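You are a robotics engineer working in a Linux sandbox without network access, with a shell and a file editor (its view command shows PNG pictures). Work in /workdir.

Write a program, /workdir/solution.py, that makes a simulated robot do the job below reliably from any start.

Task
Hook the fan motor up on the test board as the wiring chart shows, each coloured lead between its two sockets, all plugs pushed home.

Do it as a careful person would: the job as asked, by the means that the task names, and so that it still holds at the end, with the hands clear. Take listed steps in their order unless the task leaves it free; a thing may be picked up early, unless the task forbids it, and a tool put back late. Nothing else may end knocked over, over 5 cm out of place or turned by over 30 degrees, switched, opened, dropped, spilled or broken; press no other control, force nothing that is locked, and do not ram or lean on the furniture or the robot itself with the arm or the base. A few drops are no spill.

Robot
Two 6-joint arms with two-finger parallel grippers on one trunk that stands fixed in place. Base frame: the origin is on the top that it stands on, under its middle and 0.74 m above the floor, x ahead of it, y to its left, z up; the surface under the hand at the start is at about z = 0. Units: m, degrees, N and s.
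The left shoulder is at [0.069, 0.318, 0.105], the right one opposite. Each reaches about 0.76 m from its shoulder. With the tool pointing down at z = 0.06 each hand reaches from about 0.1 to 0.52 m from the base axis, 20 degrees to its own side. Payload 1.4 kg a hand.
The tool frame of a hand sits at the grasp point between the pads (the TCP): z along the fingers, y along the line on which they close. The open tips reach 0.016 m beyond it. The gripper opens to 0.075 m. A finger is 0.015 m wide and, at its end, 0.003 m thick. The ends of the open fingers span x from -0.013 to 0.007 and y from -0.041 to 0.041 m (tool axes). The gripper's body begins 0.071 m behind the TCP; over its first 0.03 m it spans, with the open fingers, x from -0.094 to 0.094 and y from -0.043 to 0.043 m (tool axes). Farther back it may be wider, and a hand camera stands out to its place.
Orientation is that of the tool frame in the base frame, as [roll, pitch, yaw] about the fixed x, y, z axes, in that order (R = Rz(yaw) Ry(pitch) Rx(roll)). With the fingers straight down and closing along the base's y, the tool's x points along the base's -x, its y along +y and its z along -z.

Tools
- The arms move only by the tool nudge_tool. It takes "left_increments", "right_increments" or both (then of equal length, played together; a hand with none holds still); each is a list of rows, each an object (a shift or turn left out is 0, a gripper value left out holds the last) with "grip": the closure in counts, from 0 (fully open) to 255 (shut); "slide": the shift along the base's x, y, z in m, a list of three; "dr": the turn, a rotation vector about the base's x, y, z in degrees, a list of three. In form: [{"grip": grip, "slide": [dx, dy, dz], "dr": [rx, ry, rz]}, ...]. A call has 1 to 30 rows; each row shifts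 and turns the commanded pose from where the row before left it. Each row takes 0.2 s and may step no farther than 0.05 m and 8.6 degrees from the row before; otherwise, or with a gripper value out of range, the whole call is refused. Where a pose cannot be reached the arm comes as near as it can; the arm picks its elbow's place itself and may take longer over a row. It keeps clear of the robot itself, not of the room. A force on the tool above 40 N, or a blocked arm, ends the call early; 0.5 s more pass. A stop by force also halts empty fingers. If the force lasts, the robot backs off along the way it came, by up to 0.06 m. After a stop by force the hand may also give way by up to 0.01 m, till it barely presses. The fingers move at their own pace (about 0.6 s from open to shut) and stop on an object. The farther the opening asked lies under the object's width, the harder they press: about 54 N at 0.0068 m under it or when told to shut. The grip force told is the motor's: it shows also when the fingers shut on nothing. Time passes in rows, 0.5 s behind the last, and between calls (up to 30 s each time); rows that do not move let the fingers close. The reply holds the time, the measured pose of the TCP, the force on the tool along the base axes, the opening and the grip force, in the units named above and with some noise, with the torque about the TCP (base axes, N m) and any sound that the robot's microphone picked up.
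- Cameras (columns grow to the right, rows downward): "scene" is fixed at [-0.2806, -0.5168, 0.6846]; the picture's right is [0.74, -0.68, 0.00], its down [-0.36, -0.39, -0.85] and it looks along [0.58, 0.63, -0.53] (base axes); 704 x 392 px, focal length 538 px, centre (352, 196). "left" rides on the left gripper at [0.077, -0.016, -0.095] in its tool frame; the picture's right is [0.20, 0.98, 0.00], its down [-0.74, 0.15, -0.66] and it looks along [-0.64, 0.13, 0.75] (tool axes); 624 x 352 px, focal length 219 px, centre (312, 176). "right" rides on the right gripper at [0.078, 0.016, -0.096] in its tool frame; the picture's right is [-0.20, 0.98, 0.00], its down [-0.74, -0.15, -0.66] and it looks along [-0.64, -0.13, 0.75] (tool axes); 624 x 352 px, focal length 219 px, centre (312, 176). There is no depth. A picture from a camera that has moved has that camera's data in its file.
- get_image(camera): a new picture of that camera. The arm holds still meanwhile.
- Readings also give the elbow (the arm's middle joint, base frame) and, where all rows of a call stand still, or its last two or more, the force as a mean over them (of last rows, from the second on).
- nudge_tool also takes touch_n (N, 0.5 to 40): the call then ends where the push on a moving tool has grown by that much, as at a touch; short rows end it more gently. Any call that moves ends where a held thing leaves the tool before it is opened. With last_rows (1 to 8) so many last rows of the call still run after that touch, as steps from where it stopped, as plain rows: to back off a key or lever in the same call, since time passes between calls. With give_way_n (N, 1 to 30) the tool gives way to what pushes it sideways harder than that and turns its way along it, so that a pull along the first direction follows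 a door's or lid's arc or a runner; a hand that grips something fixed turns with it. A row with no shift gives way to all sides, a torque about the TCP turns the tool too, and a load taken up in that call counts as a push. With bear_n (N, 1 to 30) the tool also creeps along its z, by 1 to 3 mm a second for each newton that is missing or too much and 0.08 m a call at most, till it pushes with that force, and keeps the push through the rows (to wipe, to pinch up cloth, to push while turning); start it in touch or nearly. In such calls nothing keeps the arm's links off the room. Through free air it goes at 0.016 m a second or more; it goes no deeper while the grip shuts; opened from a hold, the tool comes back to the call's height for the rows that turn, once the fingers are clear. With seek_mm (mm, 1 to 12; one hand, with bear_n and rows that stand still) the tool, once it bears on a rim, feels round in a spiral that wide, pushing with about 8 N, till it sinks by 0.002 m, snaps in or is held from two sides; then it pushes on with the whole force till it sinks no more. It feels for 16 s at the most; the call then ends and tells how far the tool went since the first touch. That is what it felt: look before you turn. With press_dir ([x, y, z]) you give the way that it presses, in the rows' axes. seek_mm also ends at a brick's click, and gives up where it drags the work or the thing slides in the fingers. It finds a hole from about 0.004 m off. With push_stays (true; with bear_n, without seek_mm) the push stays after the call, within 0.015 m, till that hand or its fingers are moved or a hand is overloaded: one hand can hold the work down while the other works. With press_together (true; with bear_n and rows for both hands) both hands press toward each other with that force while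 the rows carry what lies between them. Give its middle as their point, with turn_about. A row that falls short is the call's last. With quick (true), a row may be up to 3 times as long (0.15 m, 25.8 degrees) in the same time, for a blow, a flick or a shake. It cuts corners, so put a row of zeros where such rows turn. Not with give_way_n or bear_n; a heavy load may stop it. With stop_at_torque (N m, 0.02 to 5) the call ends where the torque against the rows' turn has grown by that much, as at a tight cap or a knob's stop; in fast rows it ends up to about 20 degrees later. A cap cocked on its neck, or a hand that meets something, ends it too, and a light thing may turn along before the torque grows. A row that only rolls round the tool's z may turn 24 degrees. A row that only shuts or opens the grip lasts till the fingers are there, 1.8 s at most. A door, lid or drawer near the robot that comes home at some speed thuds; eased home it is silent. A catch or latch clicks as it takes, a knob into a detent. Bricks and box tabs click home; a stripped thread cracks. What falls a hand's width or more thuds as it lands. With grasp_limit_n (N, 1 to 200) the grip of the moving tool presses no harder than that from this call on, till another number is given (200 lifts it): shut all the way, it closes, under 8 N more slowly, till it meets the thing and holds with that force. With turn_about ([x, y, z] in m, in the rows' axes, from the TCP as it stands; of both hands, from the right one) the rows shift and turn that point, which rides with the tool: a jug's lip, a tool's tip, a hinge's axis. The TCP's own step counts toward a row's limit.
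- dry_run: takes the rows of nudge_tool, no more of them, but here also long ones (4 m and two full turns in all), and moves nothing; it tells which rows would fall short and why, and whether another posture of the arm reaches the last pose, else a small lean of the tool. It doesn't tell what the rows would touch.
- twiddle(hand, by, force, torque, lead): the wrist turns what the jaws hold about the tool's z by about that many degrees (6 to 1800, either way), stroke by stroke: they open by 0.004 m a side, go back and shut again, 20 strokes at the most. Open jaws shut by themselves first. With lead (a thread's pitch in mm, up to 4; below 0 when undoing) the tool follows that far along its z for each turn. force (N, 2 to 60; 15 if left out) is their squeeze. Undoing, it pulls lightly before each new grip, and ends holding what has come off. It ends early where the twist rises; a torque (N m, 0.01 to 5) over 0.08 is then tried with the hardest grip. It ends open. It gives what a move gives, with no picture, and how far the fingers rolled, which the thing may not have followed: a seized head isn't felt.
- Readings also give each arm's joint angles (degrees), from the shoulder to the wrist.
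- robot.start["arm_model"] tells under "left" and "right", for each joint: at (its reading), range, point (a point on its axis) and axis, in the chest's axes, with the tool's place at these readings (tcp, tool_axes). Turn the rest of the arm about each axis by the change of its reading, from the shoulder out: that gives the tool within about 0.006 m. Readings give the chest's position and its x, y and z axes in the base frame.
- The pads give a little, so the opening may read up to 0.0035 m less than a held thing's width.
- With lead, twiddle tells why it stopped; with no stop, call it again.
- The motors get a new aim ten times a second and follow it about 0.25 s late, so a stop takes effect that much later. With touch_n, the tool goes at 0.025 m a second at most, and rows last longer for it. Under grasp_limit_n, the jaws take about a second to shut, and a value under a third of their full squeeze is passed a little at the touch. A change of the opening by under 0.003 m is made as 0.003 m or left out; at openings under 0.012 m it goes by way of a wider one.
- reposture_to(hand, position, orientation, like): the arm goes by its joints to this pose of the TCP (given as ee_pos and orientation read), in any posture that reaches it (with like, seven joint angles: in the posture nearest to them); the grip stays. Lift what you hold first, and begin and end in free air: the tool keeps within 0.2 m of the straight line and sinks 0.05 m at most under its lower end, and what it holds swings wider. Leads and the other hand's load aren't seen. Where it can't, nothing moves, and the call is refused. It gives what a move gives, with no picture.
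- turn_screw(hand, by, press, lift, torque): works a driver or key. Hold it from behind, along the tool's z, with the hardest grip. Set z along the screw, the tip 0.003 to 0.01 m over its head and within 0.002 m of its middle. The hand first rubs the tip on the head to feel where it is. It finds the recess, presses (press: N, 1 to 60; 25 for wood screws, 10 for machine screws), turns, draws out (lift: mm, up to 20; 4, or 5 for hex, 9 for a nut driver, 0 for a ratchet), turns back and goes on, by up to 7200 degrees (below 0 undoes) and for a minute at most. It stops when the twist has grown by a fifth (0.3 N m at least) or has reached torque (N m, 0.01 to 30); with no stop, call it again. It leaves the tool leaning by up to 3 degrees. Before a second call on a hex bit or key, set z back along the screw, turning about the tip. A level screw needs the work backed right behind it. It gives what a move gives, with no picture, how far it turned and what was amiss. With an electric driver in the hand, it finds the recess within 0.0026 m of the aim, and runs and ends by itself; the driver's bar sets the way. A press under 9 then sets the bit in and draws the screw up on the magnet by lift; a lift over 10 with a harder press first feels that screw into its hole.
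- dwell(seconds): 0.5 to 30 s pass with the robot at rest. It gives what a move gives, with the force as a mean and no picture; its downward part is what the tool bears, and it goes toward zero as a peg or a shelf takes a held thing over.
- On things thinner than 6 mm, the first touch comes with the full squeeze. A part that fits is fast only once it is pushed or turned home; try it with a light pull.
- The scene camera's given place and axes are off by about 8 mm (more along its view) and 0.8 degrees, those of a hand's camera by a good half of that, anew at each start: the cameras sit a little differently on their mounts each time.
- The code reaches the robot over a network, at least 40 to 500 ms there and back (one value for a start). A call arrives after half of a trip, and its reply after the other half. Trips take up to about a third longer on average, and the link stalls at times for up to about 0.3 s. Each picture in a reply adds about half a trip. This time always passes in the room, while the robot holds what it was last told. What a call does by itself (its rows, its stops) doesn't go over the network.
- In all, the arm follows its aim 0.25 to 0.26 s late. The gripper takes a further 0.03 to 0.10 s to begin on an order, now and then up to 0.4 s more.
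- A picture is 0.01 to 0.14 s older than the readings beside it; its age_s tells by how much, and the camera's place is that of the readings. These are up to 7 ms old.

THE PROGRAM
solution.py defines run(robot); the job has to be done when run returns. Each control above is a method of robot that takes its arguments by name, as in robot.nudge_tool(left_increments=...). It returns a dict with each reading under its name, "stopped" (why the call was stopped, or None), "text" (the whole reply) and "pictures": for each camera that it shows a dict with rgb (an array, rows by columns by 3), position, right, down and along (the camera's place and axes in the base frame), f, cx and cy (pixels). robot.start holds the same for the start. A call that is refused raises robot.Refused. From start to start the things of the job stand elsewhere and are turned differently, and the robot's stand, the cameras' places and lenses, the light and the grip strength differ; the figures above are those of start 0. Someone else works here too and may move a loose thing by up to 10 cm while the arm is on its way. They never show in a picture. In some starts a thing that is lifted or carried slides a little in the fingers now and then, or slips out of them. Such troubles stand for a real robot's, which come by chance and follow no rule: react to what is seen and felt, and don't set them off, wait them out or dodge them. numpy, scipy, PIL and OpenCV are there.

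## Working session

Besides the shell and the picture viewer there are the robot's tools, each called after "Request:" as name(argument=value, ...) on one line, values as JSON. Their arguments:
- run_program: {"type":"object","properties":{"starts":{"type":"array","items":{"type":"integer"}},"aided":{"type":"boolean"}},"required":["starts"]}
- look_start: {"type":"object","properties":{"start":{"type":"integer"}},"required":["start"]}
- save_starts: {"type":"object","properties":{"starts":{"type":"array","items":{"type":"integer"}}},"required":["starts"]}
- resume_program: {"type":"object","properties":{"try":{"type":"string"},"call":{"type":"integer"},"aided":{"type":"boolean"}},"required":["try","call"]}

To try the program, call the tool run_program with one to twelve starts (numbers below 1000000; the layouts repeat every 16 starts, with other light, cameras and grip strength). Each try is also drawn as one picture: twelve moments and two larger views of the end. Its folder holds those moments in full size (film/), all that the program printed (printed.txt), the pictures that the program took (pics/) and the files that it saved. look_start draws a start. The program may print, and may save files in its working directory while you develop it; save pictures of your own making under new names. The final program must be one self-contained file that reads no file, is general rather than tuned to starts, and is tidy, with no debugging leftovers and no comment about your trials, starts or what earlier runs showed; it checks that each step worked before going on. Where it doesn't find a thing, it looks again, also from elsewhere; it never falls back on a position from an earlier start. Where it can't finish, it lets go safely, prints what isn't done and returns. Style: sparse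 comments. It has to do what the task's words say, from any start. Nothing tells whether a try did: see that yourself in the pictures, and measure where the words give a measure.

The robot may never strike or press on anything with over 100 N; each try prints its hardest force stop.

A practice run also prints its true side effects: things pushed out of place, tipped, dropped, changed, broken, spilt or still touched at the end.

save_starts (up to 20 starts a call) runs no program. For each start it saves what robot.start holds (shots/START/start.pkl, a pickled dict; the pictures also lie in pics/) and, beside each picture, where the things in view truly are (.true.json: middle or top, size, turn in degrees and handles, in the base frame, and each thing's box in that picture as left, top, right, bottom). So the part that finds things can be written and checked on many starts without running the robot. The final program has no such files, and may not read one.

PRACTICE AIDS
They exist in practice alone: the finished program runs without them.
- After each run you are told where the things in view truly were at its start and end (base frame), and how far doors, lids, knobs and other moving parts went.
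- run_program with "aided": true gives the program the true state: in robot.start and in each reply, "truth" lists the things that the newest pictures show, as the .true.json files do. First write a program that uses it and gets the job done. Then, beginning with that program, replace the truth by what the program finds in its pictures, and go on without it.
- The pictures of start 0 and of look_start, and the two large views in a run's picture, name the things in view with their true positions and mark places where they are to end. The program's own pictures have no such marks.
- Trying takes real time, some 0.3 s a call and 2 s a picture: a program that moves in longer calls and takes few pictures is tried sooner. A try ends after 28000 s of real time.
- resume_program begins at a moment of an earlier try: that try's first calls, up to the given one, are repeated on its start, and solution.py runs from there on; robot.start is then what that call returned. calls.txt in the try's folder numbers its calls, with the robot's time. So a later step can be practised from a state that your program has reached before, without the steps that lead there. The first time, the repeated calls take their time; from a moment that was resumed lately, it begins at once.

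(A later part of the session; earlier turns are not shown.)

```bash
cd /workdir && cat src/cell.py
```

```text
# Boxes in the board's frame, heights from the table: plate, the four blocks, motor, and the chart in steps.
BOXES = np.array([[-0.052, -0.197, 0, 0.259, 0.197, 0.012], [-0.04, 0.098, 0, 0.032, 0.174, DECK],
                  [-0.04, -0.074, 0, 0.032, 0.074, DECK], [-0.04, -0.174, 0, 0.032, -0.098, DECK],
                  [0.078, -0.116, 0, 0.15, 0.104, DECK], [0.18, -0.085, 0, 0.26, 0.075, 0.112]]
                 + [[0.268 + 0.025 * k, -0.217, 0, 0.43, 0.217, 0.045 * (k + 1)] for k in range(6)])
CAMERA = slice(17, 19)  # of an arm's spheres
TETHER = 0.3  # how far the fingers may take a plug from its seated mate


def hand_spheres(opening):
    """Centres and radii of the hand in the tool frame; the first two are the fingertips."""
    w = opening / 2
    return np.array([[x, s * y, z, r] for x, y, z, r in (
        (-0.001, w + 0.002, 0.012, 0.004), (-0.008, w + 0.003, -0.008, 0.011), (-0.03, w + 0.01, -0.04, 0.016),
        (-0.084, w + 0.028, -0.066, 0.008), (-0.084, w, -0.066, 0.008), (-0.003, w + 0.028, -0.064, 0.009),
        (-0.075, 0.04, -0.08, 0.015), (-0.044, 0.0, -0.12, 0.04), (0.082, 0.012, -0.1, 0.022),
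        (0.03, 0.0, -0.115, 0.012)) for s in (-1, 1)])


def hand_edges(opening):
    """Points along the fingers' edges and the rim of the palm, which the spheres leave out."""
    t, s = (a.ravel() for a in np.meshgrid(np.linspace(0.15, 1, 11), [-1, -0.5, -0.01, 0.01, 0.5, 1]))
    y, z, rim = np.sign(s) * opening / 2 + s * (0.003 + 0.029 * t), 0.016 - 0.082 * t, np.linspace(-0.05, 0.05, 9)
    return np.r_[vector(-0.007 - 0.087 * t, y, z), vector(0.008, y, z)[abs(s) == 1],
                 vector(-0.094, rim, -0.066), vector(-0.094, rim, -0.09)]


def fingertips(opening):
    return np.array([[0.005, s * (opening / 2 + 0.0012), 0.0145] for s in (-1, 1)])


class Cell:
    """Both arms and the board: calibration, clearances and free travel."""

    def __init__(self, robot):
        self.robot = robot
        self.arms = [Arm(robot, side) for side in ("left", "right")]
        self.arms[0].twin, self.arms[1].twin = self.arms[::-1]
        self.board = self.board_guess = None
        self.seated, self.boxes, self.ceiling = set(), BOXES, 0.0
        self.rng, self.doubt = np.random.default_rng(0), 0.0

    def shaken(self, cost):
        """After setbacks, choices of nearly equal cost are made by lot, so that a try is not just repeated."""
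        return cost + self.doubt * self.rng.random(np.shape(cost))

    def place(self, points, board=None):
        """From the board's frame, whose origin is on the table under the middle of the near socket row."""
        x, y, yaw = self.board if board is None else board
        return np.asarray(points) @ rot([0, 0, yaw]).T + [x, y, 0]

    def local(self, points):
        return (points - [*self.board[:2], 0]) @ rot([0, 0, self.board[2]])

    def off_plate(self, points):
        local = self.local(points)[..., :2]
        return norm(np.maximum(np.maximum(BOXES[0, :2] - local, local - BOXES[0, 3:5]), 0))

    def socket(self, name):
        return self.place(SOCKETS[name])

    def mark(self, name, seated):
        self.seated = self.seated | {name} if seated else self.seated - {name}
        posts = [[*(SOCKETS[n] - [0.006, 0.006, 0]), *(SOCKETS[n] + [0.006, 0.006, 0.036])] for n in sorted(self.seated)]
        self.boxes, self.ceiling = np.array([*BOXES, *posts]), 0.12 if self.seated else 0.0

    def spheres(self, arm, q, opening):
        p, R, points = arm.frames(q)
        load = [0, 0, 0, 0] if arm.held is None else [*arm.held.tip, 0.004]
        hand = np.r_[[load], hand_spheres(opening), [[*arm.chain.wrist, 0.04]]]
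        share = np.zeros((10, 6))
        for row, (joint, t) in zip(share, [(3, 0), (4, 0)] + [(j, t) for j in (2, 1) for t in (0, 0.25, 0.5, 0.75)]):
            row[joint:joint + 2] = 1 - t, t
        centres = np.concatenate([p[..., None, :] + hand[:, :3] @ R.swapaxes(-1, -2), share @ points], -2)
        return centres, np.r_[hand[:, 3], 0.05, 0.04, [0.045] * 8]

    def apart(self, points, boxes):
        local = self.local(points)[..., None, :]
        gap = np.maximum(boxes[:, :3] - local, local - boxes[:, 3:])
        return (norm(np.maximum(gap, 0)) + np.minimum(gap.max(-1), 0)).min(-1)

    def room(self, points, ceiling=0.0):
        """Distance from the table, the walls and the board, whose wiring reaches up to `ceiling`."""
        local, boxes = self.local(points), np.r_[self.boxes, [[-0.03, -0.17, 0, 0.15, 0.17, ceiling]]]
        return np.min([self.apart(points, boxes), points[..., 2], 0.63 - abs(local[..., 1] + 0.01), 0.45 - local[..., 0]], axis=0)

    def clearance(self, arm, q, opening=OPEN, skip=0, ceiling=None, parked=False):
        """Least gap between the arm and everything else; the first `skip` spheres may touch the work."""
        centres, radii = self.spheres(arm, q, opening)
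        theirs, sizes = self.spheres(arm.twin, arm.twin.home if parked else arm.twin.q, OPEN)
        gaps = [self.room(centres[..., skip:-4, :], self.ceiling if ceiling is None else ceiling) - radii[skip:-4],
                norm(centres[..., :2]) - radii - 0.088, 0.72 - centres[..., 2],
                norm(centres[..., -11:-10, :2] - arm.chain.base[:2]) - 0.08,
                (norm(centres[..., None, :] - theirs) - sizes).min(-1) - radii - 0.035]
        own = [(centres[..., k:k + 1, :], 0.063) for k in (-4, -3, -2)] + [(a.chain.base + 0.05 * UP, 0.07) for a in self.arms]
        gaps.append(norm(centres[..., CAMERA, :] - arm.chain.base - 0.06 * UP) - 0.128)
        gaps += [norm(centres[..., :-8, :] - centre) - radii[:-8] - size for centre, size in own]
        if arm.tether is not None:
            gaps.append(TETHER - norm(centres[..., 1:2, :] - arm.tether))
        return np.concatenate(gaps, -1).min(-1)

    def fits(self, arm, q):
        """Whether the arm can take these postures without meeting the robot itself."""
        return (arm.chain.slack(q) > 0.035) & (self.clearance(arm, np.nan_to_num(q), 0.03, skip=28, parked=True) > -0.006)

    def way_out(self, arm, points, R):
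        """Joint vectors through these points, as far as they fit; the hand pitches outward where its wrist has to."""
        axis = np.cross(unit((points[0] - arm.chain.base) * [1, 1, 0]), UP)
        q = arm.joints(points, (rot(np.arange(0, 0.5, 0.03)[:, None] * axis) @ R)[:, None])
        path = q[(arm.chain.slack(q) > 0.04).argmax(0), np.arange(len(points))]
        return list(path[np.cumprod(self.fits(arm, path)) > 0])

    def route(self, arm, q0, q1, opening, margin):
        """Joint vectors from q0 to q1 that keep the margin wherever the two ends allow it."""
        ends = np.array([q0, q1])
        spare = self.clearance(arm, ends, opening) - 0.002

        def reach(a, b):
            path = np.array(sweep(a, b))
            need = np.minimum(margin, (spare + 0.08 * abs(path[:, None] - ends).max(2)).min(1))
            done = path[np.cumprod(self.clearance(arm, path, opening) >= need) > 0]
            return done, len(done) == len(path)

        def grow(tree, target):
            branch = min(tree, key=lambda nodes: abs(nodes[-1] - target).max())
            done, there = reach(branch[-1], target)
            if len(done):
                tree.append(branch + [done[-1]])
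            return there

        trees = [[q0]], [[q1]]
        for k in range(450):
            margin *= 0.99
            mine, theirs = trees[k % 2], trees[1 - k % 2]
            if k:
                spread = self.rng.normal(size=6) * [0.2, 0.25, 0.25, 0.3, 0.3, 0.1] - [0, 0.2, 0.1, 0.2, 0, 0]
                target = (ends[k % 2] if k % 3 else ends.mean(0)) + (0.5 + k / 300) * spread
                grow(mine, np.clip(target, arm.chain.lo + 0.05, arm.chain.hi - 0.05))
            if grow(theirs, mine[-1][-1]):
                break
        else:
            raise Setback(f"no free way for the {arm.side} arm")
        stops = trees[0][-1] + trees[1][-1][-2::-1]
        stops = [q0] + [q for a, b in zip(stops, stops[1:]) for q in sweep(a, b)]
        path, i = [], 0
        while i < len(stops) - 1:
            j = next(j for j in range(len(stops) - 1, i, -1) if j == i + 1 or reach(stops[i], stops[j])[1])
            path, i = path + sweep(stops[i], stops[j]), j
        return path

    def choose_home(self, arm):
        """A folded posture that leaves the other arm as much of the work as the room allows."""
        q = np.radians(vector(*np.meshgrid(range(-100, 101, 10), (-50, -35, -20), (80, 95, 110), (45, 70), 90, 0))).reshape(-1, 6)
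        work = self.place(plane_grid(-0.2, 0.21, -0.35, 0.36, 0.18, 0.1)).reshape(-1, 3)
        centres, radii = self.spheres(arm, q, OPEN)
        apart = (norm(centres[:, :, None] - work) - radii[:, None]).min(1)
        arm.home = q[np.argmin(np.exp(-apart / 0.1).sum(1) - 1e3 * np.minimum(self.clearance(arm, q, parked=True), 0.04))]

    def park(self, arm):
        if abs(arm.home - arm.q).max() > 0.1:
            self.travel(arm, arm.home, margin=0.04)

    def travel(self, arm, q, grip=None, height=None, then=(), via=(), margin=0.02):
        """Goes up, across and down again to q; unless that is its home, the other arm makes room first."""
        def ladder(end):
            p, R = arm.pose(end)
            rise = (max(self.ceiling, 0.06) + 0.05 if height is None else height) - p[2]
            steps = p + np.linspace(0, max(rise, 0), 2 + int(max(rise, 0) / 0.03))[1:, None] * UP
            return [end, *self.way_out(arm, steps, R)] if rise > 0.005 else [end]

        if q is not arm.home:
            self.park(arm.twin)
        up, down = ladder(arm.want), ladder(q)
        across = self.tour(arm, [up[-1], *via, down[-1]], arm.opening if grip is None else grip, margin)
        if grip is not None and len(up) > 1:
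            arm.run(up[1:])
            up = up[-1:]
        arm.run([*up[1:], *across, *down[-2::-1], *then], grip)

    def tour(self, arm, stops, opening, margin):
        return [q for a, b in zip(stops, stops[1:]) for q in self.route(arm, a, b, opening, margin)]

    def untangle(self, arm):
        """Gives slack to a lead that holds the hand back, opens wide and tips the hand every way."""
        near = np.clip(self.local(arm.pose()[0] + 0.08 * unit(arm.force)), [-0.05, -0.15, 0.17], [0.08, 0.15, 0.17])
        p = self.place(near + self.rng.uniform(-0.05, 0.05, (1500, 3)))
        R = tool_axes(bearing(p - arm.chain.base) + self.rng.uniform(-2, 2, 1500), *self.rng.uniform(-1.3, 1.3, (2, 1500)))
        q = arm.joints(p, R)
        arm.held, arm.tether, arm.snags = None, None, 0
        usable = self.fits(arm, q) & (self.clearance(arm, np.nan_to_num(q)) > 0)
        for down in self.rng.permutation([[1, 0, 0], [-1, 0, 0], [0, 1, 0], [0, -1, 0]])[:4 * usable.any()]:
            posture = q[usable][np.argmin(R[usable, 2] @ down + 0.1 * norm(q[usable] - arm.want))]
            arm.run(self.route(arm, arm.want, posture, OPEN, 0.005), OPEN, hold=3, free=False)

    def sight(self, arm, view, rough=False):
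        """Adds the sockets that a picture shows to the calibration."""
        index, uv = match_sockets(view, self.place(SOCKET_XYZ), *((0.012, 0.07) if rough else (0.003, 0.012)))
        if len(index) >= (6 if rough else 2):
            arm.sightings.append((view.q, view.loads, index, uv))
            self.fit()

    def fit(self):
        n = len(ERROR_SIGMA)

        def misses(arm, error, board):
            sockets, out = self.place(SOCKET_XYZ, board), [np.zeros(0)]
            if arm.sightings:
                q, loads, indices, pixels = zip(*arm.sightings)
                cameras = arm.camera(*arm.pose(np.array(q), np.array(loads), error), error)
                out += [(arm.lens.project(sockets[index], *camera) - uv).ravel() / 0.7
                        for index, uv, *camera in zip(indices, pixels, *cameras)]
            if arm.tip_pixels is not None:
                camera = arm.camera(np.zeros(3), np.eye(3), error)
                out.append((arm.lens.project(fingertips(OPEN), *camera) - arm.tip_pixels).ravel() / 0.4)
            return np.concatenate(out)

        sigma = np.r_[ERROR_SIGMA, ERROR_SIGMA, 0.02, 0.02, 0.02]
        for _ in range(3):
            x = np.r_[self.arms[0].error, self.arms[1].error, self.board - self.board_guess]
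            H, g = np.diag(sigma ** -2.0), x / sigma ** 2
            for k, arm in enumerate(self.arms):
                r, own = misses(arm, arm.error, self.board), np.r_[k * n:k * n + n, 2 * n:2 * n + 3]
                J = np.array([misses(arm, arm.error + e[:n], self.board + e[n:]) - r
                              for e in 1e-6 * np.eye(n + 3)]).T / 1e-6
                weight = 1 / np.maximum(1, abs(r) / 1.5) ** 1.5
                H[np.ix_(own, own)] += J.T * weight @ J
                g[own] += J.T @ (weight * r)
                arm.misfit = 0.7 * float(np.median(abs(r))) if len(r) else math.inf
            x -= np.linalg.solve(H, g)
            self.arms[0].error, self.arms[1].error, self.board = x[:n], x[n:2 * n], self.board_guess + x[2 * n:]

    def outlooks(self, arm, low, high, targets, slant, margin, lean=0.6):
        """Random free postures with the tool in a box of the board's frame, the targets that each one sees, and the rays."""
        count = 5000
        p = self.place(self.rng.uniform(low, high, (count, 3)))
        R = tool_axes(bearing(p - arm.chain.base) + self.rng.uniform(-1.9, 1.9, count),
                      self.rng.uniform(-0.75, lean, count), self.rng.uniform(-0.5, 0.5, count))
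        q = arm.joints(p, R)
        keep = np.flatnonzero((arm.chain.slack(q) > 0.08) & (q[:, 2] > 0.65))[:1200]
        keep = keep[self.clearance(arm, q[keep], parked=True) > margin]
        position, axes = arm.camera(p[keep], R[keep])
        u, v = np.moveaxis(arm.lens.project(targets, position[:, None], axes) - arm.lens.centre, -1, 0)
        rays = targets - position[:, None]
        seen = (abs(u) < 280) & (abs(v) < 155) & ((v < -40) | (abs(u) > 100 + np.minimum(v + 40, 80)))
        return q[keep], seen & (norm(rays) < -rays[..., 2] / math.cos(slant)), rays

    def locate_board(self):
        pictures = self.robot.start["pictures"]
        for _ in range(4):
            for name in ("scene", "left", "right"):
                votes, board = find_board(View(pictures[name]))
                if votes > 7:
                    self.board = self.board_guess = board
                    for arm in self.arms:
                        self.choose_home(arm)
                    return
            for arm in self.arms:
                arm.run(sweep(arm.want, arm.want - [0, 0.15, 0, 0, 0, 0]))
            pictures = {name: self.robot.get_image(camera=name)["pictures"][name] for name in pictures}
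        raise Setback("the test board is not in sight")

    def calibrate(self, arm):
        """Looks at the sockets from postures that differ as much as they can."""
        arm.error, arm.sightings, arm.tip_pixels, arm.misfit = np.zeros(len(ERROR_SIGMA)), [], None, math.inf
        q, seen, _ = self.outlooks(arm, [-0.1, -0.27, 0.08], [0.1, 0.27, 0.18], self.place(SOCKET_XYZ), 1.1, 0.055)
        good = (seen.sum(1) >= 7) & seen[:, 8:].any(1)
        if good.sum() < 8:
            raise Setback(f"the {arm.side} hand has no good view of the board")
        q, worth = q[good], 0.02 * seen[good].sum(1)
        chosen, views = [worth.argmax()], []
        while len(chosen) < 8:
            chosen.append((worth + norm((q[:, None] - q[chosen]) * [1.5, 1, 1, 1, 1, 0.7]).min(1)).argmax())
        while chosen:
            k = min(chosen, key=lambda k: abs(q[k] - arm.q).max()) if views else chosen[0]
            chosen.remove(k)
            self.travel(arm, q[k], OPEN, height=0, then=[q[k]], margin=0.05)
            views.append(arm.look())
            self.sight(arm, views[-1], rough=len(arm.sightings) < 4)
        self.find_fingertips(arm, views)
        self.fit()
        if len(arm.sightings) < 5 or arm.misfit > 0.6:
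            raise Setback(f"the {arm.side} camera's pictures do not agree")

    def find_fingertips(self, arm, views):
        """The fingers are what stays dark in every picture."""
        grey = cv2.resize(np.max([v.log.mean(2) for v in views], 0), None, fx=4, fy=4, interpolation=cv2.INTER_LINEAR)
        grey, tips = np.exp(grey), []
        for u, v in 4 * arm.lens.project(fingertips(OPEN), *arm.camera(np.zeros(3), np.eye(3))):
            u0, v0 = int(u) - 120, int(v) - 120
            patch = grey[v0:v0 + 260, u0:u0 + 240]
            labels = cv2.connectedComponents((patch < np.mean(np.percentile(patch, [5, 70]))).astype(np.uint8))[1]
            rows, cols = np.nonzero(labels == np.bincount(labels[-1], weights=labels[-1] > 0).argmax())
            tips.append([(u0 + cols[rows < rows.min() + 6].mean() + 0.5) / 4, (v0 + rows.min()) / 4])
        if 110 < np.linalg.norm(np.subtract(*tips)) < 150:
            arm.tip_pixels = np.array(tips)
```

```bash
cd /workdir && cat src/moves.py
```

```text
GRIP = np.array([-0.002, 0.0, 0.0107])  # where a plug's axis is to pass between the pads
LEAN = 0.27  # of the hand, with the plug upright in it
HOME = 0.0177
VAR = {'pivot': 1}
HOVER = 0.05
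RELEASE = 0.026
OUTLET = 0.048  # a held plug's lead hangs down this far from the fingertips
HANG = 0.47  # from this height a whole lead hangs clear of the wiring
HEADINGS = np.radians(np.arange(-180, 180, 7.5))
# Sides of the blocks against which a plug can be turned upright: x, y and the way they face.
WALLS = np.array([[x, s * y, s * facing] for s in (-1, 1) for x, y, facing in (
    (0.032, 0.156, 0), (0.032, 0.138, 0), (-0.04, 0.136, math.pi), (-0.04, 0.036, math.pi),
    (-0.022, 0.174, math.pi / 2), (0.014, 0.174, math.pi / 2))])


def in_hand(angle, point=GRIP, length=HOLD):
    axis = vector(np.sin(angle), 0, np.cos(angle))
    return Plug(point + length * axis, axis)


def angle_of(held):
    return math.atan2(held.axis[0], held.axis[2])


def is_plug(opening):
    return 0.0105 < opening < 0.0138


def strain(cell, arm, q, opening, skip=3):
    """Cost of working in these postures: near joint limits, at full stretch, or close to things."""
    slack = arm.chain.slack(q)
    cost, ok = np.full(slack.shape, np.inf), slack > 0.04
    if ok.any():
        gap = cell.clearance(arm, q[ok], opening, skip, 0.0, parked=True)
        cost[ok] = np.where(gap > 0.0, np.exp(-slack[ok] / 0.1) + 2 * np.exp(-q[ok][:, 2] / 0.25) + np.exp(-gap / 0.003), np.inf)
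    return cost + sum(3.0 * (abs(q - posture).max(-1) < 0.25) for posture in arm.barred)


def scrape(cell, p, R, opening):
    """Cost of low poses in which the hand may rest on an edge of the board, or get under a lead that is plugged in."""
    edges = hand_edges(opening)
    points = p[:, None] + edges @ R.swapaxes(1, 2)
    gap = (cell.apart(points, BOXES[:6]) - np.minimum(0.06 * norm(edges - GRIP), 0.005)).min(1)
    hooks = p[:, None] + np.array([[-0.094, 0, -0.09], [0.082, 0, -0.1]]) @ R.swapaxes(1, 2)
    return (np.where(gap > 0, np.exp(-abs(gap) / 0.003), np.inf)
            + sum(0.3 * np.exp(-(norm(hooks - cell.socket(name) - 0.02 * UP).min(1) / 0.07) ** 2) for name in cell.seated))


def grips(cell, arm, plug, others):
    """Ways to take a plug: cost, joint vectors, the plug's angle in the hand, and the opening."""
    angle, roll = (np.radians(a).reshape(-1, 1) for a in np.meshgrid(np.arange(-99, 100, 6), np.arange(0, 360, 10)))
    across = unit(np.cross(plug.axis, [1e-3, 0, 1]))
    y = np.cos(roll) * across + np.sin(roll) * np.cross(plug.axis, across)
    normal = np.cross(y, plug.axis)
    R = np.stack([np.sin(angle) * plug.axis + np.cos(angle) * normal, y, np.cos(angle) * plug.axis - np.sin(angle) * normal], -1)
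    keep = (R[:, 2, 2] < -0.7) & (abs(y[:, 2]) < 0.36)
    R, angle, tilt = R[keep], angle[keep, 0], abs(y[keep, 2])
    p = plug.at(HOLD) - R @ GRIP
    q, options = arm.joints(p, R), []
    base = 7 * tilt + np.where(cell.fits(arm, arm.joints(p + HOVER * UP, R)), 0, np.inf)
    for opening, extra in ((0.035, 0), (0.027, 0.3), (0.021, 0.8)):
        tips = p[:, None] + hand_spheres(opening)[:2, :3] @ R.swapaxes(1, 2)
        blocked = np.maximum(0.0045 - cell.room(tips + 0.006 * UP), 0).sum(1)
        for other in others:
            apart = norm(tips[:, :, None] - other.at(np.c_[[0.02, 0.027, 0.034, 0.041, 0.048]])).min((1, 2))
            blocked += 0.3 * np.maximum(0.012 - apart, 0)
        cost = base + extra + blocked / 0.001 + strain(cell, arm, q, opening)
        ok = cost < np.inf
        cost[ok] += scrape(cell, p[ok] + 0.002 * UP, R[ok], opening)
        options.append((cost, q, angle, np.full(len(q), opening)))
    return [np.concatenate(part) for part in zip(*options)]


def pivot_path(cell, arm, held, wall):
    """Joint vectors that carry a held plug's pin against a wall until the plug stands upright."""
    angle, point = angle_of(held), held.at(HOLD)
    side = 1 if angle > LEAN else -1
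    most = 0.55 if VAR['pivot'] == 2 else 0.8
    first = np.clip(angle - most, LEAN, 0.66) if side > 0 else np.clip(angle + most, -0.2, LEAN)
    slant, t = abs(angle - first), np.linspace(0, 1, 11)
    gap = np.interp(t, [0, 1], [max(HOLD * math.sin(slant), RADIUS) + 0.014, RADIUS - 0.003 * abs(angle - LEAN)])
    height = np.interp(t, [0.2, 0.65], [min(0.052, 0.0225 + HOLD * math.cos(slant)), 0.0545])
    if VAR['pivot'] == 0 or side < 0:
        height = np.interp(t, [0.2, 1], [min(0.052, 0.029 + HOLD * math.cos(slant)), 0.0545])
    facing = wall[2] + cell.board[2]
    R = tool_axes(facing + (side < 0) * math.pi, np.interp(t, [0.2, 0.9], [first, LEAN - 0.08 * side]))
    return arm.joints(cell.place([*wall[:2], 0]) + gap[:, None] * level(facing) + height[:, None] * UP - R @ point, R)


def best_wall(cell, arm, held, start, anchor):
    """The cost of the best wall for a plug that comes from `start`, and that wall."""
    q = np.array([pivot_path(cell, arm, held, wall)[[0, 5, -1]] for wall in WALLS])
    spots = cell.place(WALLS * [1, 1, 0])
    busy = sum(0.15 * np.exp(-(norm((spots - cell.socket(name))[:, :2]) / 0.07) ** 2) for name in cell.seated)
    way = norm((spots - (start if anchor is None else anchor))[:, :2])
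    slack = 0 if anchor is None else 0.8 * np.exp(-(way / 0.09) ** 2)
    cost = cell.shaken(strain(cell, arm, q, 0.012).max(1) + busy + way + slack)
    return cost.min(), WALLS[cost.argmin()]


def heading_costs(cell, arm, held, name):
    """For each heading, the cost of pushing a held plug into this socket."""
    R = tool_axes(HEADINGS, angle_of(held))
    q = arm.joints(cell.socket(name) + np.array([-HOME, 0.028])[:, None, None] * UP - R @ held.tip, R)
    cost = strain(cell, arm, q, RELEASE).max(0) + 0.05 * np.nan_to_num(q[0, :, 5] ** 2)
    return np.where(cell.fits(arm, arm.press(q[0], held.tip, -20 * UP)), cost, np.inf)


def pinch_costs(cell, name, outlet, mate):
    """For each heading, the risk that the lead, on its way to `mate`, gets under its own plug."""
    return 2 * np.maximum(0.3 - outlet * level(bearing(mate - cell.socket(name))) @ level(HEADINGS).T, 0)


def slack_costs(cell, name, outlet):
    """For each heading, the risk that the finished lead comes to lie on a free socket."""
    heap = cell.socket(name) + 0.06 * outlet * level(HEADINGS)
    return sum(0.7 * np.exp(-(norm(heap - cell.socket(other)) / 0.06) ** 2)
               for other in sorted(SOCKETS.keys() - cell.seated - {name, MATES[name]}))


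def inspection(cell, arm, q):
    """A posture above a grip from which the camera looks down on the plug."""
    p, R = arm.pose(q)
    lean, turn = -math.asin(R[2, 0]), np.radians([0, 10, 20, 30, 40])
    above = arm.joints(p + HOVER * UP, R @ rot(turn[:, None] * [0, 1, 0]))
    return above[np.argmin(strain(cell, arm, above, OPEN).clip(0, 9) + 3 * np.maximum(lean - turn, 0) + turn)]


def take(cell, arm, q, angle, opening):
    """From above a plug, goes down and shuts the fingers on it."""
    p, R = arm.pose(q)
    heights = np.array([0.04, 0.028, 0.016, 0.008, 0.002, -0.002])
    path = list(arm.joints(p + heights[:, None] * UP, R))
    arm.run(arm.line(p + heights[0] * UP, R) + arm.run_up(path[:3]), opening, grasp_limit_n=200)
    if norm(arm.pose()[0] - arm.pose(path[2])[0]) > 0.004:
        arm.run(arm.run_up(path[:3]))
    arm.run([*path[3:], arm.press(path[-1], GRIP, -1.5 * UP)], free=False)
    shut(arm, opening)
    arm.held, arm.outlet = in_hand(angle), 1 if angle > 0 else -1


def shut(arm, opening):
    arm.run([], 0, hold=4)
    if not is_plug(arm.opening):
        arm.run([], opening, hold=2)
        raise Setback("the fingers did not shut on a plug")


def pivot(cell, arm, wall):
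    """Turns the plug upright in a light grip."""
    path, outward = pivot_path(cell, arm, arm.held, wall), level(wall[2] + cell.board[2])
    turned, point = angle_of(arm.held) - LEAN, arm.held.at(HOLD)
    carry(cell, arm, path[0])
    arm.run([], 0, hold=4, grasp_limit_n=3)
    force = np.interp(np.arange(len(path)), [1, 4, 10], [0, 1.0, 2.2])
    path = arm.press(path, point, -force[:, None, None] * outward)
    arm.run([*path[1:], path[-1]], free=False)
    arm.run([], 0, hold=3, grasp_limit_n=200)
    arm.held = in_hand(LEAN, point - [0.005 * turned, 0, 0])
    flat = arm.pose()
    if not is_plug(arm.opening):
        raise Setback("the plug slipped off the pads")
    R = tool_axes(bearing(-flat[1][:, 0]), LEAN)
    spot = cell.place([*wall[:2], DECK - 0.009]) - R @ arm.held.tip
    path = arm.joints(spot + np.array([0.012, 0.012, 0.008, 0.004, 0, -0.004, -0.006])[:, None] * outward, R)
    arm.run([*path, *2 * [arm.press(path[-1], arm.held.tip, -outward)]], free=False)
    touched = (arm.pose()[0] - arm.pose(arm.want)[0]) @ outward > 0.004
    held = gauge(cell, arm, wall, flat)
    arm.run([arm.q, path[0]], free=False)
    if not touched or abs(angle_of(held) - LEAN) > 0.33:
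        raise Setback("the plug did not come upright in the fingers")
    arm.held = held


def gauge(cell, arm, wall, flat):
    """Where the plug sits in the hand, from two poses in which it touched the wall: with its barrel, and with its pin."""
    outward, foot = level(wall[2] + cell.board[2]), cell.place([*wall[:2], 0])
    shift, angle = (a.ravel() for a in np.meshgrid(np.arange(-0.016, 0.016, 0.0002), np.arange(-0.7, 0.7, 0.015)))
    plugs = in_hand(LEAN + angle[:, None], (arm.held.at(HOLD) + shift[:, None] * [1, 0, 0])[:, None])
    s = np.arange(0.002, 0.034, 0.001)
    cost = (shift / 0.006) ** 2 + (angle / 0.2) ** 2
    for p, R in (flat, arm.pose()):
        points = p + plugs.at(s[:, None]) @ R.T
        gap = (points - foot) @ outward - np.where(s < PIN, 0.002, RADIUS) + np.maximum(points[..., 2] - DECK + 0.001, 0) * 2
        cost += (gap.min(1) / 0.0004) ** 2
    return Plug(plugs.tip[cost.argmin(), 0], plugs.axis[cost.argmin(), 0])


def airway(cell, arm, points, first, last):
    """The cost of the best postures in which a held plug's lead hangs free from these points in turn, and the postures."""
    turns = tool_axes(*cell.rng.uniform([-math.pi, -1.3, -1.3], [math.pi, 1.3, 1.3], (12000, 3)).T)
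    turns = turns[(turns[:, 2, 2] < -0.25) & (arm.outlet * turns[:, 2, 0] > -0.45)]
    drape = 2 * (np.maximum(turns[:, 2, 2] + 0.55, 0) ** 2 + np.minimum(arm.outlet * turns[:, 2, 0] + 0.1, 0) ** 2)
    total, paths = np.zeros(1), first[None, None]
    for point in points:
        R = rot(bearing(point - arm.chain.base) * UP) @ turns
        q = arm.joints(point + arm.outlet * OUTLET * R[..., 0] * [1, 1, 0], R)
        ok = np.flatnonzero((arm.chain.slack(q) > 0.07) & (q[:, 2] > 0.35))
        steps = total[:, None] + 0.3 * norm(paths[:, -1, None] - q[ok]) ** 2 + drape[ok]
        keep = np.argsort(steps.min(0) + 0.3 * norm(q[ok] - last))[:250]
        q, steps = q[ok[keep]], steps[:, keep]
        clear = cell.clearance(arm, q, arm.opening, parked=True) > 0.02
        if not clear.any():
            return np.inf, []
        total, paths = steps.min(0)[clear], np.concatenate([paths[steps.argmin(0)], q[:, None]], 1)[clear]
    total = total + 0.3 * norm(paths[:, -1] - last)
    return total.min(), list(paths[total.argmin(), 1:])


def gently(path):
    """The same way more slowly, and smoothed over one swing of a hanging lead."""
    count = max(len(path), min(2 * len(path), 21))
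    t = np.arange(-4, count + 6) / count * (len(path) - 1)
    return np.transpose([np.convolve(np.interp(t, range(len(path)), q), np.ones(6) / 6, "valid") for q in np.transpose(path)])


def hoist_legs(cell, arm, start, spot, axis, then):
    """The cost of lifting a whole lead off `start` and laying its far plug on a spot, and the postures up, across and down."""
    here, ends = arm.pose()[0] * [1, 1, 0], (np.array([start, spot + 0.03 * axis]) - arm.chain.base) * [1, 1, 0]
    t = np.linspace(0, 1, 2 + int(norm(ends[1] - ends[0]) / 0.07))
    radius = np.interp(t, [0, 1], [np.clip(norm(ends[0]), 0.26, 0.5), norm(ends[1])])
    way = arm.chain.base + radius[:, None] * level(np.interp(t, [0, 1], bearing(ends)))
    points = [here + 0.25 * UP, (here + way[0]) / 2 + 0.36 * UP,
              *(way + np.interp(cell.off_plate(way) * (t > 0), [0.07, 0.13], [HANG, 0.38])[:, None] * UP),
              *(way[-1] - back * axis + height * UP for back, height in ((0, 0.345), (0.05, 0.29), (0.1, 0.23)))]
    cost, q = airway(cell, arm, points, arm.want, then)
    return cost, (q[:3], q[2:-3], q[-4:])


def hoist(cell, arm, legs):
    cell.travel(arm, legs[0][0], height=0.2)
    for leg in legs:
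        arm.run(gently([leg[0], *cell.tour(arm, leg, arm.opening, 0.015)]))


def carry(cell, arm, q, height=None, then=()):
    """Takes a held plug to q. A lead whose other end is plugged in goes high over that end, clear of the other plugs."""
    via = []
    if arm.tether is not None and norm(arm.pose(q)[0] - arm.pose()[0]) > 0.05:
        via = airway(cell, arm, [arm.tether + 0.22 * UP], *2 * [(arm.want + q) / 2])[1]
    cell.travel(arm, q, height=height, then=then, via=via)


class Socket:
    """An arm's work at one socket, with an upright plug whose lead runs to `mate`."""

    def __init__(self, cell, arm, name, held, mate):
        self.cell, self.arm, self.name, self.held, self.mate = cell, arm, name, held, mate
        self.tried = []

    def face(self):
        """Chooses the hand's heading, unlike those that were tried before."""
        cost = heading_costs(self.cell, self.arm, self.held, self.name)
        cost += pinch_costs(self.cell, self.name, self.arm.outlet, self.mate)
        cost += slack_costs(self.cell, self.name, self.arm.outlet) * (MATES[self.name] in self.cell.seated)
        cost += sum(0.6 * np.exp(-(wrap(HEADINGS - heading) / 0.35) ** 2) for heading in self.tried)
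        if cost.min() == np.inf:
            raise Setback(f"socket {self.name} is out of reach")
        self.tried.append(HEADINGS[self.cell.shaken(cost).argmin()])
        self.R = tool_axes(self.tried[-1], angle_of(self.held))
        self.place, self.shift = self.cell.socket(self.name), np.zeros(3)

    def joints(self, offset, turn=(0, 0, 0)):
        R = rot(turn) @ self.R
        q = self.arm.joints(self.place + self.shift + offset - R @ self.held.tip, R)
        if self.arm.chain.slack(q).min() < -0.05:
            raise Setback(f"socket {self.name} is at the edge of the arm's reach")
        return q

    def push(self, offset, force, turn=(0, 0, 0)):
        return self.arm.press(self.joints(offset, turn), self.held.tip, -force * UP)

    def tip(self):
        return self.arm.where(self.held.tip) - self.place

    def sight(self):
        """Corrects the socket's place by the sockets round it that the hand's camera sees."""
        view, sockets = self.arm.look(), self.cell.place(SOCKET_XYZ)
        index, uv = match_sockets(view, sockets, 0.002, 0.008)
        weight = np.exp(-norm(sockets[index] - self.place) / 0.03)
        self.place = self.place + weight @ (view.on_plane(uv, DECK) - sockets[index]) / (weight.sum() + 0.03)

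    def land(self, spot):
        stroke = list(self.joints(spot + np.array([0.012, 0.006, 0.001])[:, None] * UP))
        self.arm.run(self.arm.run_up(stroke) + [self.push(spot - 0.002 * UP, 1.5), self.push(spot - 0.003 * UP, 2.5)], free=False)
        if self.tip()[2] > -0.003:
            self.shift -= np.clip(self.tip() - spot, -0.004, 0.004) * [0.7, 0.7, 0]

    def wiggle(self, spot):
        circle = 0.006 * level(np.arange(7) * math.pi / 3)
        self.arm.run([self.push(spot + step - 0.003 * UP, 2) for step in (*circle, 0)], free=False, lead=False)

    def approach(self):
        """Comes in with the lead trailing, finds the socket in a picture and the plug's length by touching the block."""
        self.face()
        beside, out = 0.009 * self.R[:, 1] * [1, 1, 0], self.arm.outlet * level(self.tried[-1])
        way = [(0, 0.016), (0, 0.035), (0, 0.06)] + [(0, 0.085), (0.035, 0.085), (0.07, 0.085)] * (self.arm.tether is not None)
        points = self.place + beside + np.array(way) @ [out, UP]
        path = self.cell.way_out(self.arm, points - self.R @ self.held.tip, self.R)[::-1]
        if not path:
            raise Setback(f"socket {self.name} is out of reach")
        carry(self.cell, self.arm, path[0], max(self.arm.pose(path[0])[0][2], 0.15), path[1:])
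        self.sight()
        for _ in range(2):
            self.land(beside)
            excess = self.tip()[2]
            self.held.tip = self.held.at(-excess)
            if abs(excess) < 0.005:
                break
        if not 0.028 < self.held.tip[2] < 0.054:
            raise Setback("the plug has shifted in the fingers")

    def enter(self):
        """Sets the pin down wherever the hole is most likely, and wiggles it, until it sinks."""
        grid = plane_grid(-0.012, 0.0121, -0.008, 0.0081, 0, 0.0005)
        odds = (1 + np.square(grid / [0.004, 0.0022, 1]).sum(-1)) ** -2.5
        spots = grid @ rot(bearing(self.R[:, 0]) * UP).T
        for _ in range(12):
            spot = spots.reshape(-1, 3)[blur(odds, 2.5).argmax()]
            self.land(spot)
            if self.tip()[2] > -0.003:
                self.wiggle(spot)
            if self.tip()[2] < -0.003:
                return True
            odds *= 1 - 0.92 * np.exp(-(norm(spots - self.tip() * [1, 1, 0]) / 0.002) ** 4)
        return False

    def shove(self, force, rock):
        """Pushes or pulls along the socket, rocking the plug about its tip so that it cannot jam."""
        aim = max(self.tip()[2] - math.copysign(0.006, force), -HOME) * UP
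        turns = [rock * r * level(k * math.pi / 3) for k, r in enumerate([0.5, 0.8, 1, 1, 1, 1, 0.8, 0.6, 0.3]) if rock]
        self.arm.run([self.push(aim, force, turn) for turn in [(0, 0, 0), *turns, (0, 0, 0)]], free=False, lead=False)

    def seat(self, limit):
        """Pushes harder and harder until the plug is heard to snap in, and then once more."""
        for force, rock in ((7, 0), (12, 0), (12, 0.11), (17, 0.12)):
            if force <= limit and not self.arm.snapped:
                self.shove(force, rock)
        if self.arm.snapped:
            self.shove(12, 0.05)

    def clear(self, width):
        """Pushes leads away from the socket, with the pin sliding round it on the block."""
        turn = self.cell.rng.choice([-1, 1]) * np.arange(14) * math.pi / 5 + self.cell.rng.choice([0, math.pi])
        spots = np.interp(np.arange(14), [0, 2], [0.25, 1])[:, None] * level(turn) * [0.025, width, 0]
        self.land(spots[0])
        self.arm.run([self.push(spot - 0.002 * UP, 1.5) for spot in spots[1:]], free=False)
        self.arm.run([self.joints(spots[-1] + 0.02 * UP), self.joints(0.02 * UP)], free=False)

    def insert(self):
        """Whether the plug went home. A lead under its collar holds it up; then it comes out for another go."""
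        for k, limit in enumerate((12, 12, 12, 17, 12, 17)):
            self.approach()
            if k:
                self.clear(0.012 + 0.001 * k)
            if not self.enter():
                return False
            self.held.tip = self.held.tip - self.tip() * [1, 1, 0] @ self.R
            self.arm.snapped = False
            with attempt():
                self.seat(limit)
            if self.arm.snapped:
                return True
            self.pull()
            if not is_plug(self.arm.opening):
                raise Setback("the plug slipped out of the fingers")
        return False

    def pull(self):
        for force in (2, 6, 10, 14, 19, 24, 28):
            if self.tip()[2] < -0.001:
                self.shove(-force, 0.05 * (force > 9))
        if self.tip()[2] < -0.001:
            self.cell.mark(self.name, True)
            let_go(self.cell, self.arm)
            raise Setback(f"the plug does not come out of socket {self.name}")
        self.arm.run([self.joints(0.025 * UP)])

    def grasp(self):
        """Takes hold of the plug that stands in the socket."""
        def stroke():
            return list(self.joints(np.c_[[-0.05, -0.035, -0.02, -0.01, 0]] * self.R[:, 2] - HOME * UP))

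        self.arm.outlet = 1
        self.face()
        self.cell.travel(self.arm, stroke()[0], RELEASE)
        self.sight()
        self.arm.run(self.arm.run_up(stroke()), free=False, grasp_limit_n=200)
        shut(self.arm, RELEASE)
        p, R = self.arm.pose()
        self.held.tip = (self.place - HOME * UP - p) @ R * [1, 0, 1]
        self.arm.held = self.held


def release(arm):
    """Takes the load off and opens a little."""
    arm.run([arm.q], free=False, lead=False)
    arm.run([], max(RELEASE, arm.opening), hold=2)


def let_go(cell, arm):
    """Opens and draws back along the fingers."""
    p, R = arm.pose()
    release(arm)
    arm.held, arm.tether, arm.snags = None, None, 0
    arm.run(cell.way_out(arm, p - np.array([0.015, 0.03, 0.05])[:, None] * R[:, 2], R))
```

```bash
cd /workdir && cat src/job.py
```

```text
DETOUR = 4.0  # the cost of laying a plug down and taking it anew
HOPELESS = 9.0
TURN_RISK = (-69, -63, -45, 0, 57, 63, 75, 81, 87), (9, 2.8, 1.7, 0, 0, 0.7, 1.5, 3, 9)  # by the plug's angle in the hand


class Job:
    def __init__(self, robot):
        self.cell, self.hints, self.detour = Cell(robot), {colour: [] for colour in WIRING}, DETOUR
        self.finder, self.sense = None, 1

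    def prepare(self):
        cell = self.cell
        cell.locate_board()
        for arm in cell.arms:
            persist(cell.calibrate, arm)
        self.finder, self.sense = Finder(cell), 1 if cell.board[1] > -0.03 else -1

    def order(self):
        """The leads from one end of the board to the other, toward the arm that is nearer."""
        return sorted(WIRING, key=lambda colour: self.sense * SOCKETS[WIRING[colour][0]][1])

    def vacant(self, colour):
        names = [name for name in WIRING[colour] if name not in self.cell.seated]
        return sorted(names, key=lambda name: (SOCKETS[name][0], self.sense * SOCKETS[name][1]))

    def anchor(self, colour):
        """Where the lead leaves its seated plug, if it has one."""
        return next((self.cell.socket(name) + 0.04 * UP for name in WIRING[colour] if name in self.cell.seated), None)

    def crowding(self, spots):
        """A cost for laying a plug near the loose leads."""
        others = [other for kind in self.finder.known for other in self.finder.trusted(kind)]
        return sum(np.exp(-(norm(spots[:, None] - other.at(np.c_[[0.01, 0.04, 0.08, 0.12, 0.16]])).min(1) / 0.045) ** 2)
                   for other in others)

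    def onward(self, arm, outlet, names):
        """The best socket for a plug in this hand, and what it costs to bring the plug home there."""
        cell, options = self.cell, []
        for k, name in enumerate(names):
            cost = np.array([heading_costs(cell, arm, in_hand(LEAN + outlet * rest), name) for rest in (0.08, 0.25)])
            if len(names) == 1:
                cost += 0.3 * (pinch_costs(cell, name, outlet, cell.socket(MATES[name])) + slack_costs(cell, name, outlet))
            options.append((cost.min(1).mean() + 1.5 * k, name))
        return min(options)

    def rest(self, arm, names, start):
        """For both ways round in this hand, the cost of turning a plug upright and bringing it home, and its socket."""
        cost, name = zip(*(self.onward(arm, outlet, names) for outlet in (-1, 1)))
        anchor = self.cell.socket(MATES[names[0]]) if len(names) == 1 else None
        return [c + best_wall(self.cell, arm, in_hand(a), start, anchor)[0] for c, a in zip(cost, (-0.9, 1.1))], name

    def plan(self, plug, names, arms):
        """The best way to take a plug: cost, arm, joints, angle, opening, and its socket (None: move it only)."""
        cell, options = self.cell, []
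        others = [other for kind in self.finder.known for other in self.finder.trusted(kind)
                  if not other.near(plug) and other.near(plug, 0.06)]
        for arm in arms:
            cost, q, angle, opening = grips(cell, arm, plug, others)
            if not np.isfinite(cost).any():
                continue
            rest, name = self.rest(arm, names, plug.tip)
            onward = np.where(angle < 0, *rest) + np.interp(np.degrees(angle), *TURN_RISK)
            cost = cost + np.minimum(onward, self.detour + 0.3 * abs(abs(angle) - 1.1))
            k = cell.shaken(cost + 0.1 * np.nan_to_num(abs(q - arm.q).max(1))).argmin()
            options.append((cost[k], arm, q[k], angle[k], opening[k], name[int(angle[k] > 0)] if onward[k] < self.detour else None))
        return min(options, key=lambda option: option[0], default=(np.inf,))

    def fetch(self, colour):
        """Finds a loose plug of this colour and takes it; returns the arm and the socket to go to."""
        cell, finder, names = self.cell, self.finder, self.vacant(colour)
        plugs = (finder.trusted(colour) or finder.search(colour, self.hints[colour], self.anchor(colour)))[:len(names)]
        finder.known[colour] = []
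        if not plugs:
            raise Stranded(f"no loose {colour} plug in sight")
        self.hints[colour] = [plug.at(HOLD) for plug in plugs]
        plug, way = min(((plug, self.plan(plug, names, cell.arms)) for plug in plugs), key=lambda option: option[1][0])
        for k in range(4):
            if way[0] == np.inf or len(names) == 1 and way[0] > self.detour + 3:
                finder.duds.append(plug)
                raise Stranded(f"no way to take the {colour} plug")
            arm, aim = way[1:3]
            hover = inspection(cell, arm, aim)
            cell.travel(arm, hover, OPEN, None if k == 0 or abs(hover - arm.q).max() > 0.6 else 0, [hover])
            if k == 3:
                break
            finder.look(arm)
            fresh, finder.known[colour] = finder.trusted(colour, min(0.42, finder.trust(plug) - 0.1)), []
            if not fresh:
                raise Setback(f"the {colour} plug is not where it was")
            plug = min(fresh, key=lambda new: norm(new.at(HOLD) - plug.at(HOLD)))
            plugs = [plug, *(other for other in fresh + plugs if not other.near(plug, 0.02))][:len(names)]
            self.hints[colour], finder.known[colour] = [other.at(HOLD) for other in plugs], plugs
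            way = self.plan(plug, names, [arm] if k else cell.arms)
            finder.known[colour] = []
            if way[0] < self.detour + 3 and way[1] is arm and abs(way[2] - aim).max() < 0.35:
                break
        try:
            take(cell, *way[1:5])
        except Setback:
            finder.duds.append(plug)
            raise
        arm.tether = self.anchor(colour)
        self.hints[colour] = self.hints[colour][1:]
        return arm, way[5] if arm.opening > 0.0112 else None

    def prospects(self, names, scatter, twist):
        """Spots on the table and ways to point, with the cost of bringing a plug from about there to a socket."""
        cell, turn = self.cell, np.radians(np.arange(0, 360, 20))
        spot, axis = np.broadcast_arrays(cell.place(plane_grid(-0.3, 0.26, -0.5, 0.51, RADIUS, 0.025))[:, :, None], level(turn))
        anchor = cell.socket(MATES[names[0]]) if len(names) == 1 else None
        free = (np.minimum(cell.off_plate(spot - 0.025 * axis), cell.off_plate(spot + HOLD * axis)) > 0.015) & (spot[..., 0] > 0.02)
        if anchor is not None:
            free &= norm(spot - anchor) < 0.35
        least = np.full(free.sum(), HOPELESS)
        for arm in cell.arms:
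            held, tether, arm.held, arm.tether = arm.held, arm.tether, None, None
            rest = self.rest(arm, names, cell.socket(names[0]))[0]
            for degrees in (57, 69, 81, -51, -75):
                onward = min(rest[degrees > 0] + np.interp(degrees, *TURN_RISK), DETOUR + 1.5)
                k = np.flatnonzero(least > onward + 0.2)
                R = tool_axes(bearing(-degrees * axis[free][k]), math.radians(degrees - math.copysign(90, degrees)))
                p = spot[free][k] - R @ GRIP
                cost = strain(cell, arm, arm.joints(p, R), 0.035) + scrape(cell, p + 0.002 * UP, R, 0.035)
                cost[arm.chain.slack(arm.joints(p + HOVER * UP, R)) < 0.04] = np.inf
                least[k] = np.minimum(least[k], cost + onward)
            arm.held, arm.tether = held, tether
        cost = np.full(free.shape, HOPELESS)
        cost[free] = least
        cost = gaussian_filter(cost, (scatter / 0.025, scatter / 0.025, twist / turn[1]), mode=("nearest", "nearest", "wrap"))
        return spot[free], axis[free], cost[free] + 1.5 * self.crowding(spot[free])

    def put_down(self, colour, arm):
        """Lays the held plug on a free part of the table from where it can be taken to its socket."""
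        cell, held, angle = self.cell, arm.held, angle_of(arm.held)
        side = arm.outlet if abs(angle) < 0.6 else math.copysign(1, angle)
        lean = np.clip(angle - side * math.pi / 2, -0.55, 0.65)
        rise = max(HOLD * math.cos(angle - lean), 0.003)
        spot, axis, cost = self.prospects(self.vacant(colour), 0.012 + rise, 0.4)
        R = tool_axes(bearing(-side * axis), lean)
        p = spot + rise * UP - R @ held.at(HOLD)
        q = arm.joints(p, R)
        trail = unit((spot - (arm.pose()[0] if arm.tether is None else arm.tether)) * [1, 1, 0])
        cost += strain(cell, arm, q, RELEASE) + scrape(cell, p, R, RELEASE) + norm(spot - arm.pose()[0])
        cost = cell.shaken(cost + 0.5 * (1 - (trail * axis).sum(1)) ** 2)
        if cost.min() < np.inf:
            carry(cell, arm, q[cost.argmin()])
        self.hints[colour].append(arm.where(held.at(HOLD)))
        let_go(cell, arm)

    def lay_out(self, colour, arm, name):
        """Lifts the whole lead, and lays its loose end on open table within reach of the socket."""
        cell, socket, held = self.cell, self.cell.socket(name), arm.held
        spot, axis, cost = self.prospects([MATES[name]], 0.03, 0.5)
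        bend = spot - 0.07 * axis
        span = norm((bend[:, None] - socket - OUTLET * arm.outlet * level(HEADINGS))[..., :2])
        costs = heading_costs(cell, arm, held, name) + pinch_costs(cell, name, arm.outlet, bend)
        costs += (np.maximum(span - 0.125, 0) / 0.035) ** 2
        cost = cell.shaken(cost + costs.min(1) + 0.5 * (1 - (unit(spot - socket) * axis).sum(1)) ** 2)
        cost[abs(norm(spot + 0.03 * axis - arm.chain.base) - 0.37) > 0.15] = np.inf
        R = tool_axes(HEADINGS[costs.argmin(1)], angle_of(held))
        final = arm.joints(socket + 0.028 * UP - R @ held.tip, R)
        start, best = np.mean([arm.pose()[0], *self.hints[colour][:1]], 0), (np.inf,)
        for _ in range(20):
            k = cost.argmin()
            if cost[k] + 0.5 >= best[0]:
                break
            effort, legs = hoist_legs(cell, arm, start, spot[k], axis[k], final[k])
            best = min(best, (cost[k] + 0.5 * effort, spot[k], axis[k], legs), key=lambda option: option[0])
            cost[norm(spot - spot[k]) + 0.03 * norm(axis - axis[k]) < 0.04] = np.inf
        if best[0] < np.inf:
            self.hints[colour], self.laid = [best[1]], best[:3]
            hoist(cell, arm, best[3])

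    def bring_along(self, colour, arm, wall):
        """A loose lead that would be dragged across the wiring on the way to a wall is lifted over it."""
        cell, ends = self.cell, [arm.pose()[0], *self.hints[colour][:1]]
        if arm.tether is None and cell.seated and cell.local(ends[-1])[1] * wall[1] < -0.01:
            side = math.copysign(1, wall[1])
            spot, axis = cell.place([0.03, 0.3 * side, RADIUS]), level(cell.board[2] + side * math.pi / 2)
            effort, legs = hoist_legs(cell, arm, np.mean(ends, 0), spot, axis, pivot_path(cell, arm, arm.held, wall)[0])
            if effort < np.inf:
                self.hints[colour] = [spot]
                hoist(cell, arm, legs)

    def mate(self, colour, name):
        """Where the lead of the plug for this socket runs to."""
        if MATES[name] in self.cell.seated:
            return self.cell.socket(MATES[name])
        return self.hints[colour][0] if self.hints[colour] else np.zeros(3)

    def plug_in(self, colour, arm, name):
        """Takes a held, upright plug to its socket and pushes it home."""
        arm.tether = self.anchor(colour)
        if arm.tether is None:
            self.lay_out(colour, arm, name)
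        if not Socket(self.cell, arm, name, arm.held, self.mate(colour, name)).insert():
            raise Setback(f"the {colour} plug did not get into socket {name}")
        self.cell.mark(name, True)
        let_go(self.cell, arm)

    def connect(self, colour):
        """Brings one loose plug of this lead into a socket."""
        cell = self.cell
        arm, name = self.fetch(colour)
        if name is not None:
            cost, wall = best_wall(cell, arm, arm.held, arm.pose()[0], arm.tether)
            if cost < np.inf:
                self.bring_along(colour, arm, wall)
                pivot(cell, arm, wall)
                return self.plug_in(colour, arm, name)
        self.detour += 1.5
        self.put_down(colour, arm)

    def take_seated(self, colour, name):
        """Takes hold of the plug that stands in a socket."""
        cell = self.cell
        cell.mark(name, False)
        try:
            arm = min(cell.arms, key=lambda arm: cell.shaken(heading_costs(cell, arm, in_hand(LEAN), name).min()))
            socket = Socket(cell, arm, name, in_hand(LEAN), self.mate(colour, name))
            socket.grasp()
        except Setback:
            cell.mark(name, True)
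            raise
        return socket

    def reseat(self, colour, name):
        """Pulls a plug and puts it in again; a loose mate that was hard to find or take is brought into the open."""
        socket = self.take_seated(colour, name)
        socket.pull()
        self.hints[colour] = []
        self.plug_in(colour, socket.arm, self.onward(socket.arm, 1, self.vacant(colour))[1])

    def recover(self, colour):
        for arm in self.cell.arms:
            if arm.snags > (arm.held is not None):
                self.cell.untangle(arm)
            elif arm.held is not None and is_plug(arm.opening):
                self.put_down(colour, arm)
            elif arm.held is not None:
                self.hints[colour].append(arm.where(arm.held.at(HOLD)))
                let_go(self.cell, arm)

    def wire(self, colour, tries=10):
        """Works at one lead until both its plugs are home, or the tries run out."""
        self.cell.doubt, self.detour, misses = 0.0, DETOUR, 0
        self.finder.known.setdefault(colour, [])
        for _ in range(tries):
            if not self.vacant(colour):
                break
            try:
                self.recover(colour)
                if misses >= 3 and len(self.vacant(colour)) == 1:
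                    misses = 0
                    self.reseat(colour, MATES[self.vacant(colour)[0]])
                self.connect(colour)
            except Setback as setback:
                print(setback)
                misses += 3 if isinstance(setback, Stranded) else 1
                self.cell.doubt = min(self.cell.doubt + 0.15, 0.6)
        with attempt():
            persist(self.recover, colour)
        if not self.vacant(colour):
            del self.finder.known[colour]

    def review(self):
        """Looks at the sockets from several sides, and strikes off those that show as empty."""
        cell, options = self.cell, []
        sockets = cell.place(SOCKET_XYZ)
        for arm in cell.arms:
            q, seen, rays = cell.outlooks(arm, [-0.12, -0.28, 0.08], [0.2, 0.28, 0.17], sockets, 1.15, 0.02, 1.0)
            options += [(arm, *option) for option in zip(q, seen * (0.2 * norm(rays[..., :2]) / norm(rays) ** 2) ** 2, bearing(rays))]
        arms, q, worth, sides = zip(*options)
        q, worth, sides, need = np.array(q), np.minimum(worth, 1), np.array(sides), np.ones(len(sockets))
        for _ in range(8):
            k = (worth @ need * [math.exp(-0.1 * abs(posture - arm.q).max()) for arm, posture in zip(arms, q)]).argmax()
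            need = need * (1 - 0.75 * worth[k])
            worth = worth * (1 - 0.9 * worth[k] * np.exp(-(wrap(sides - sides[k]) / 0.4) ** 2))
            cell.travel(arms[k], q[k], OPEN, then=[q[k]])
            arms[k].look()
```

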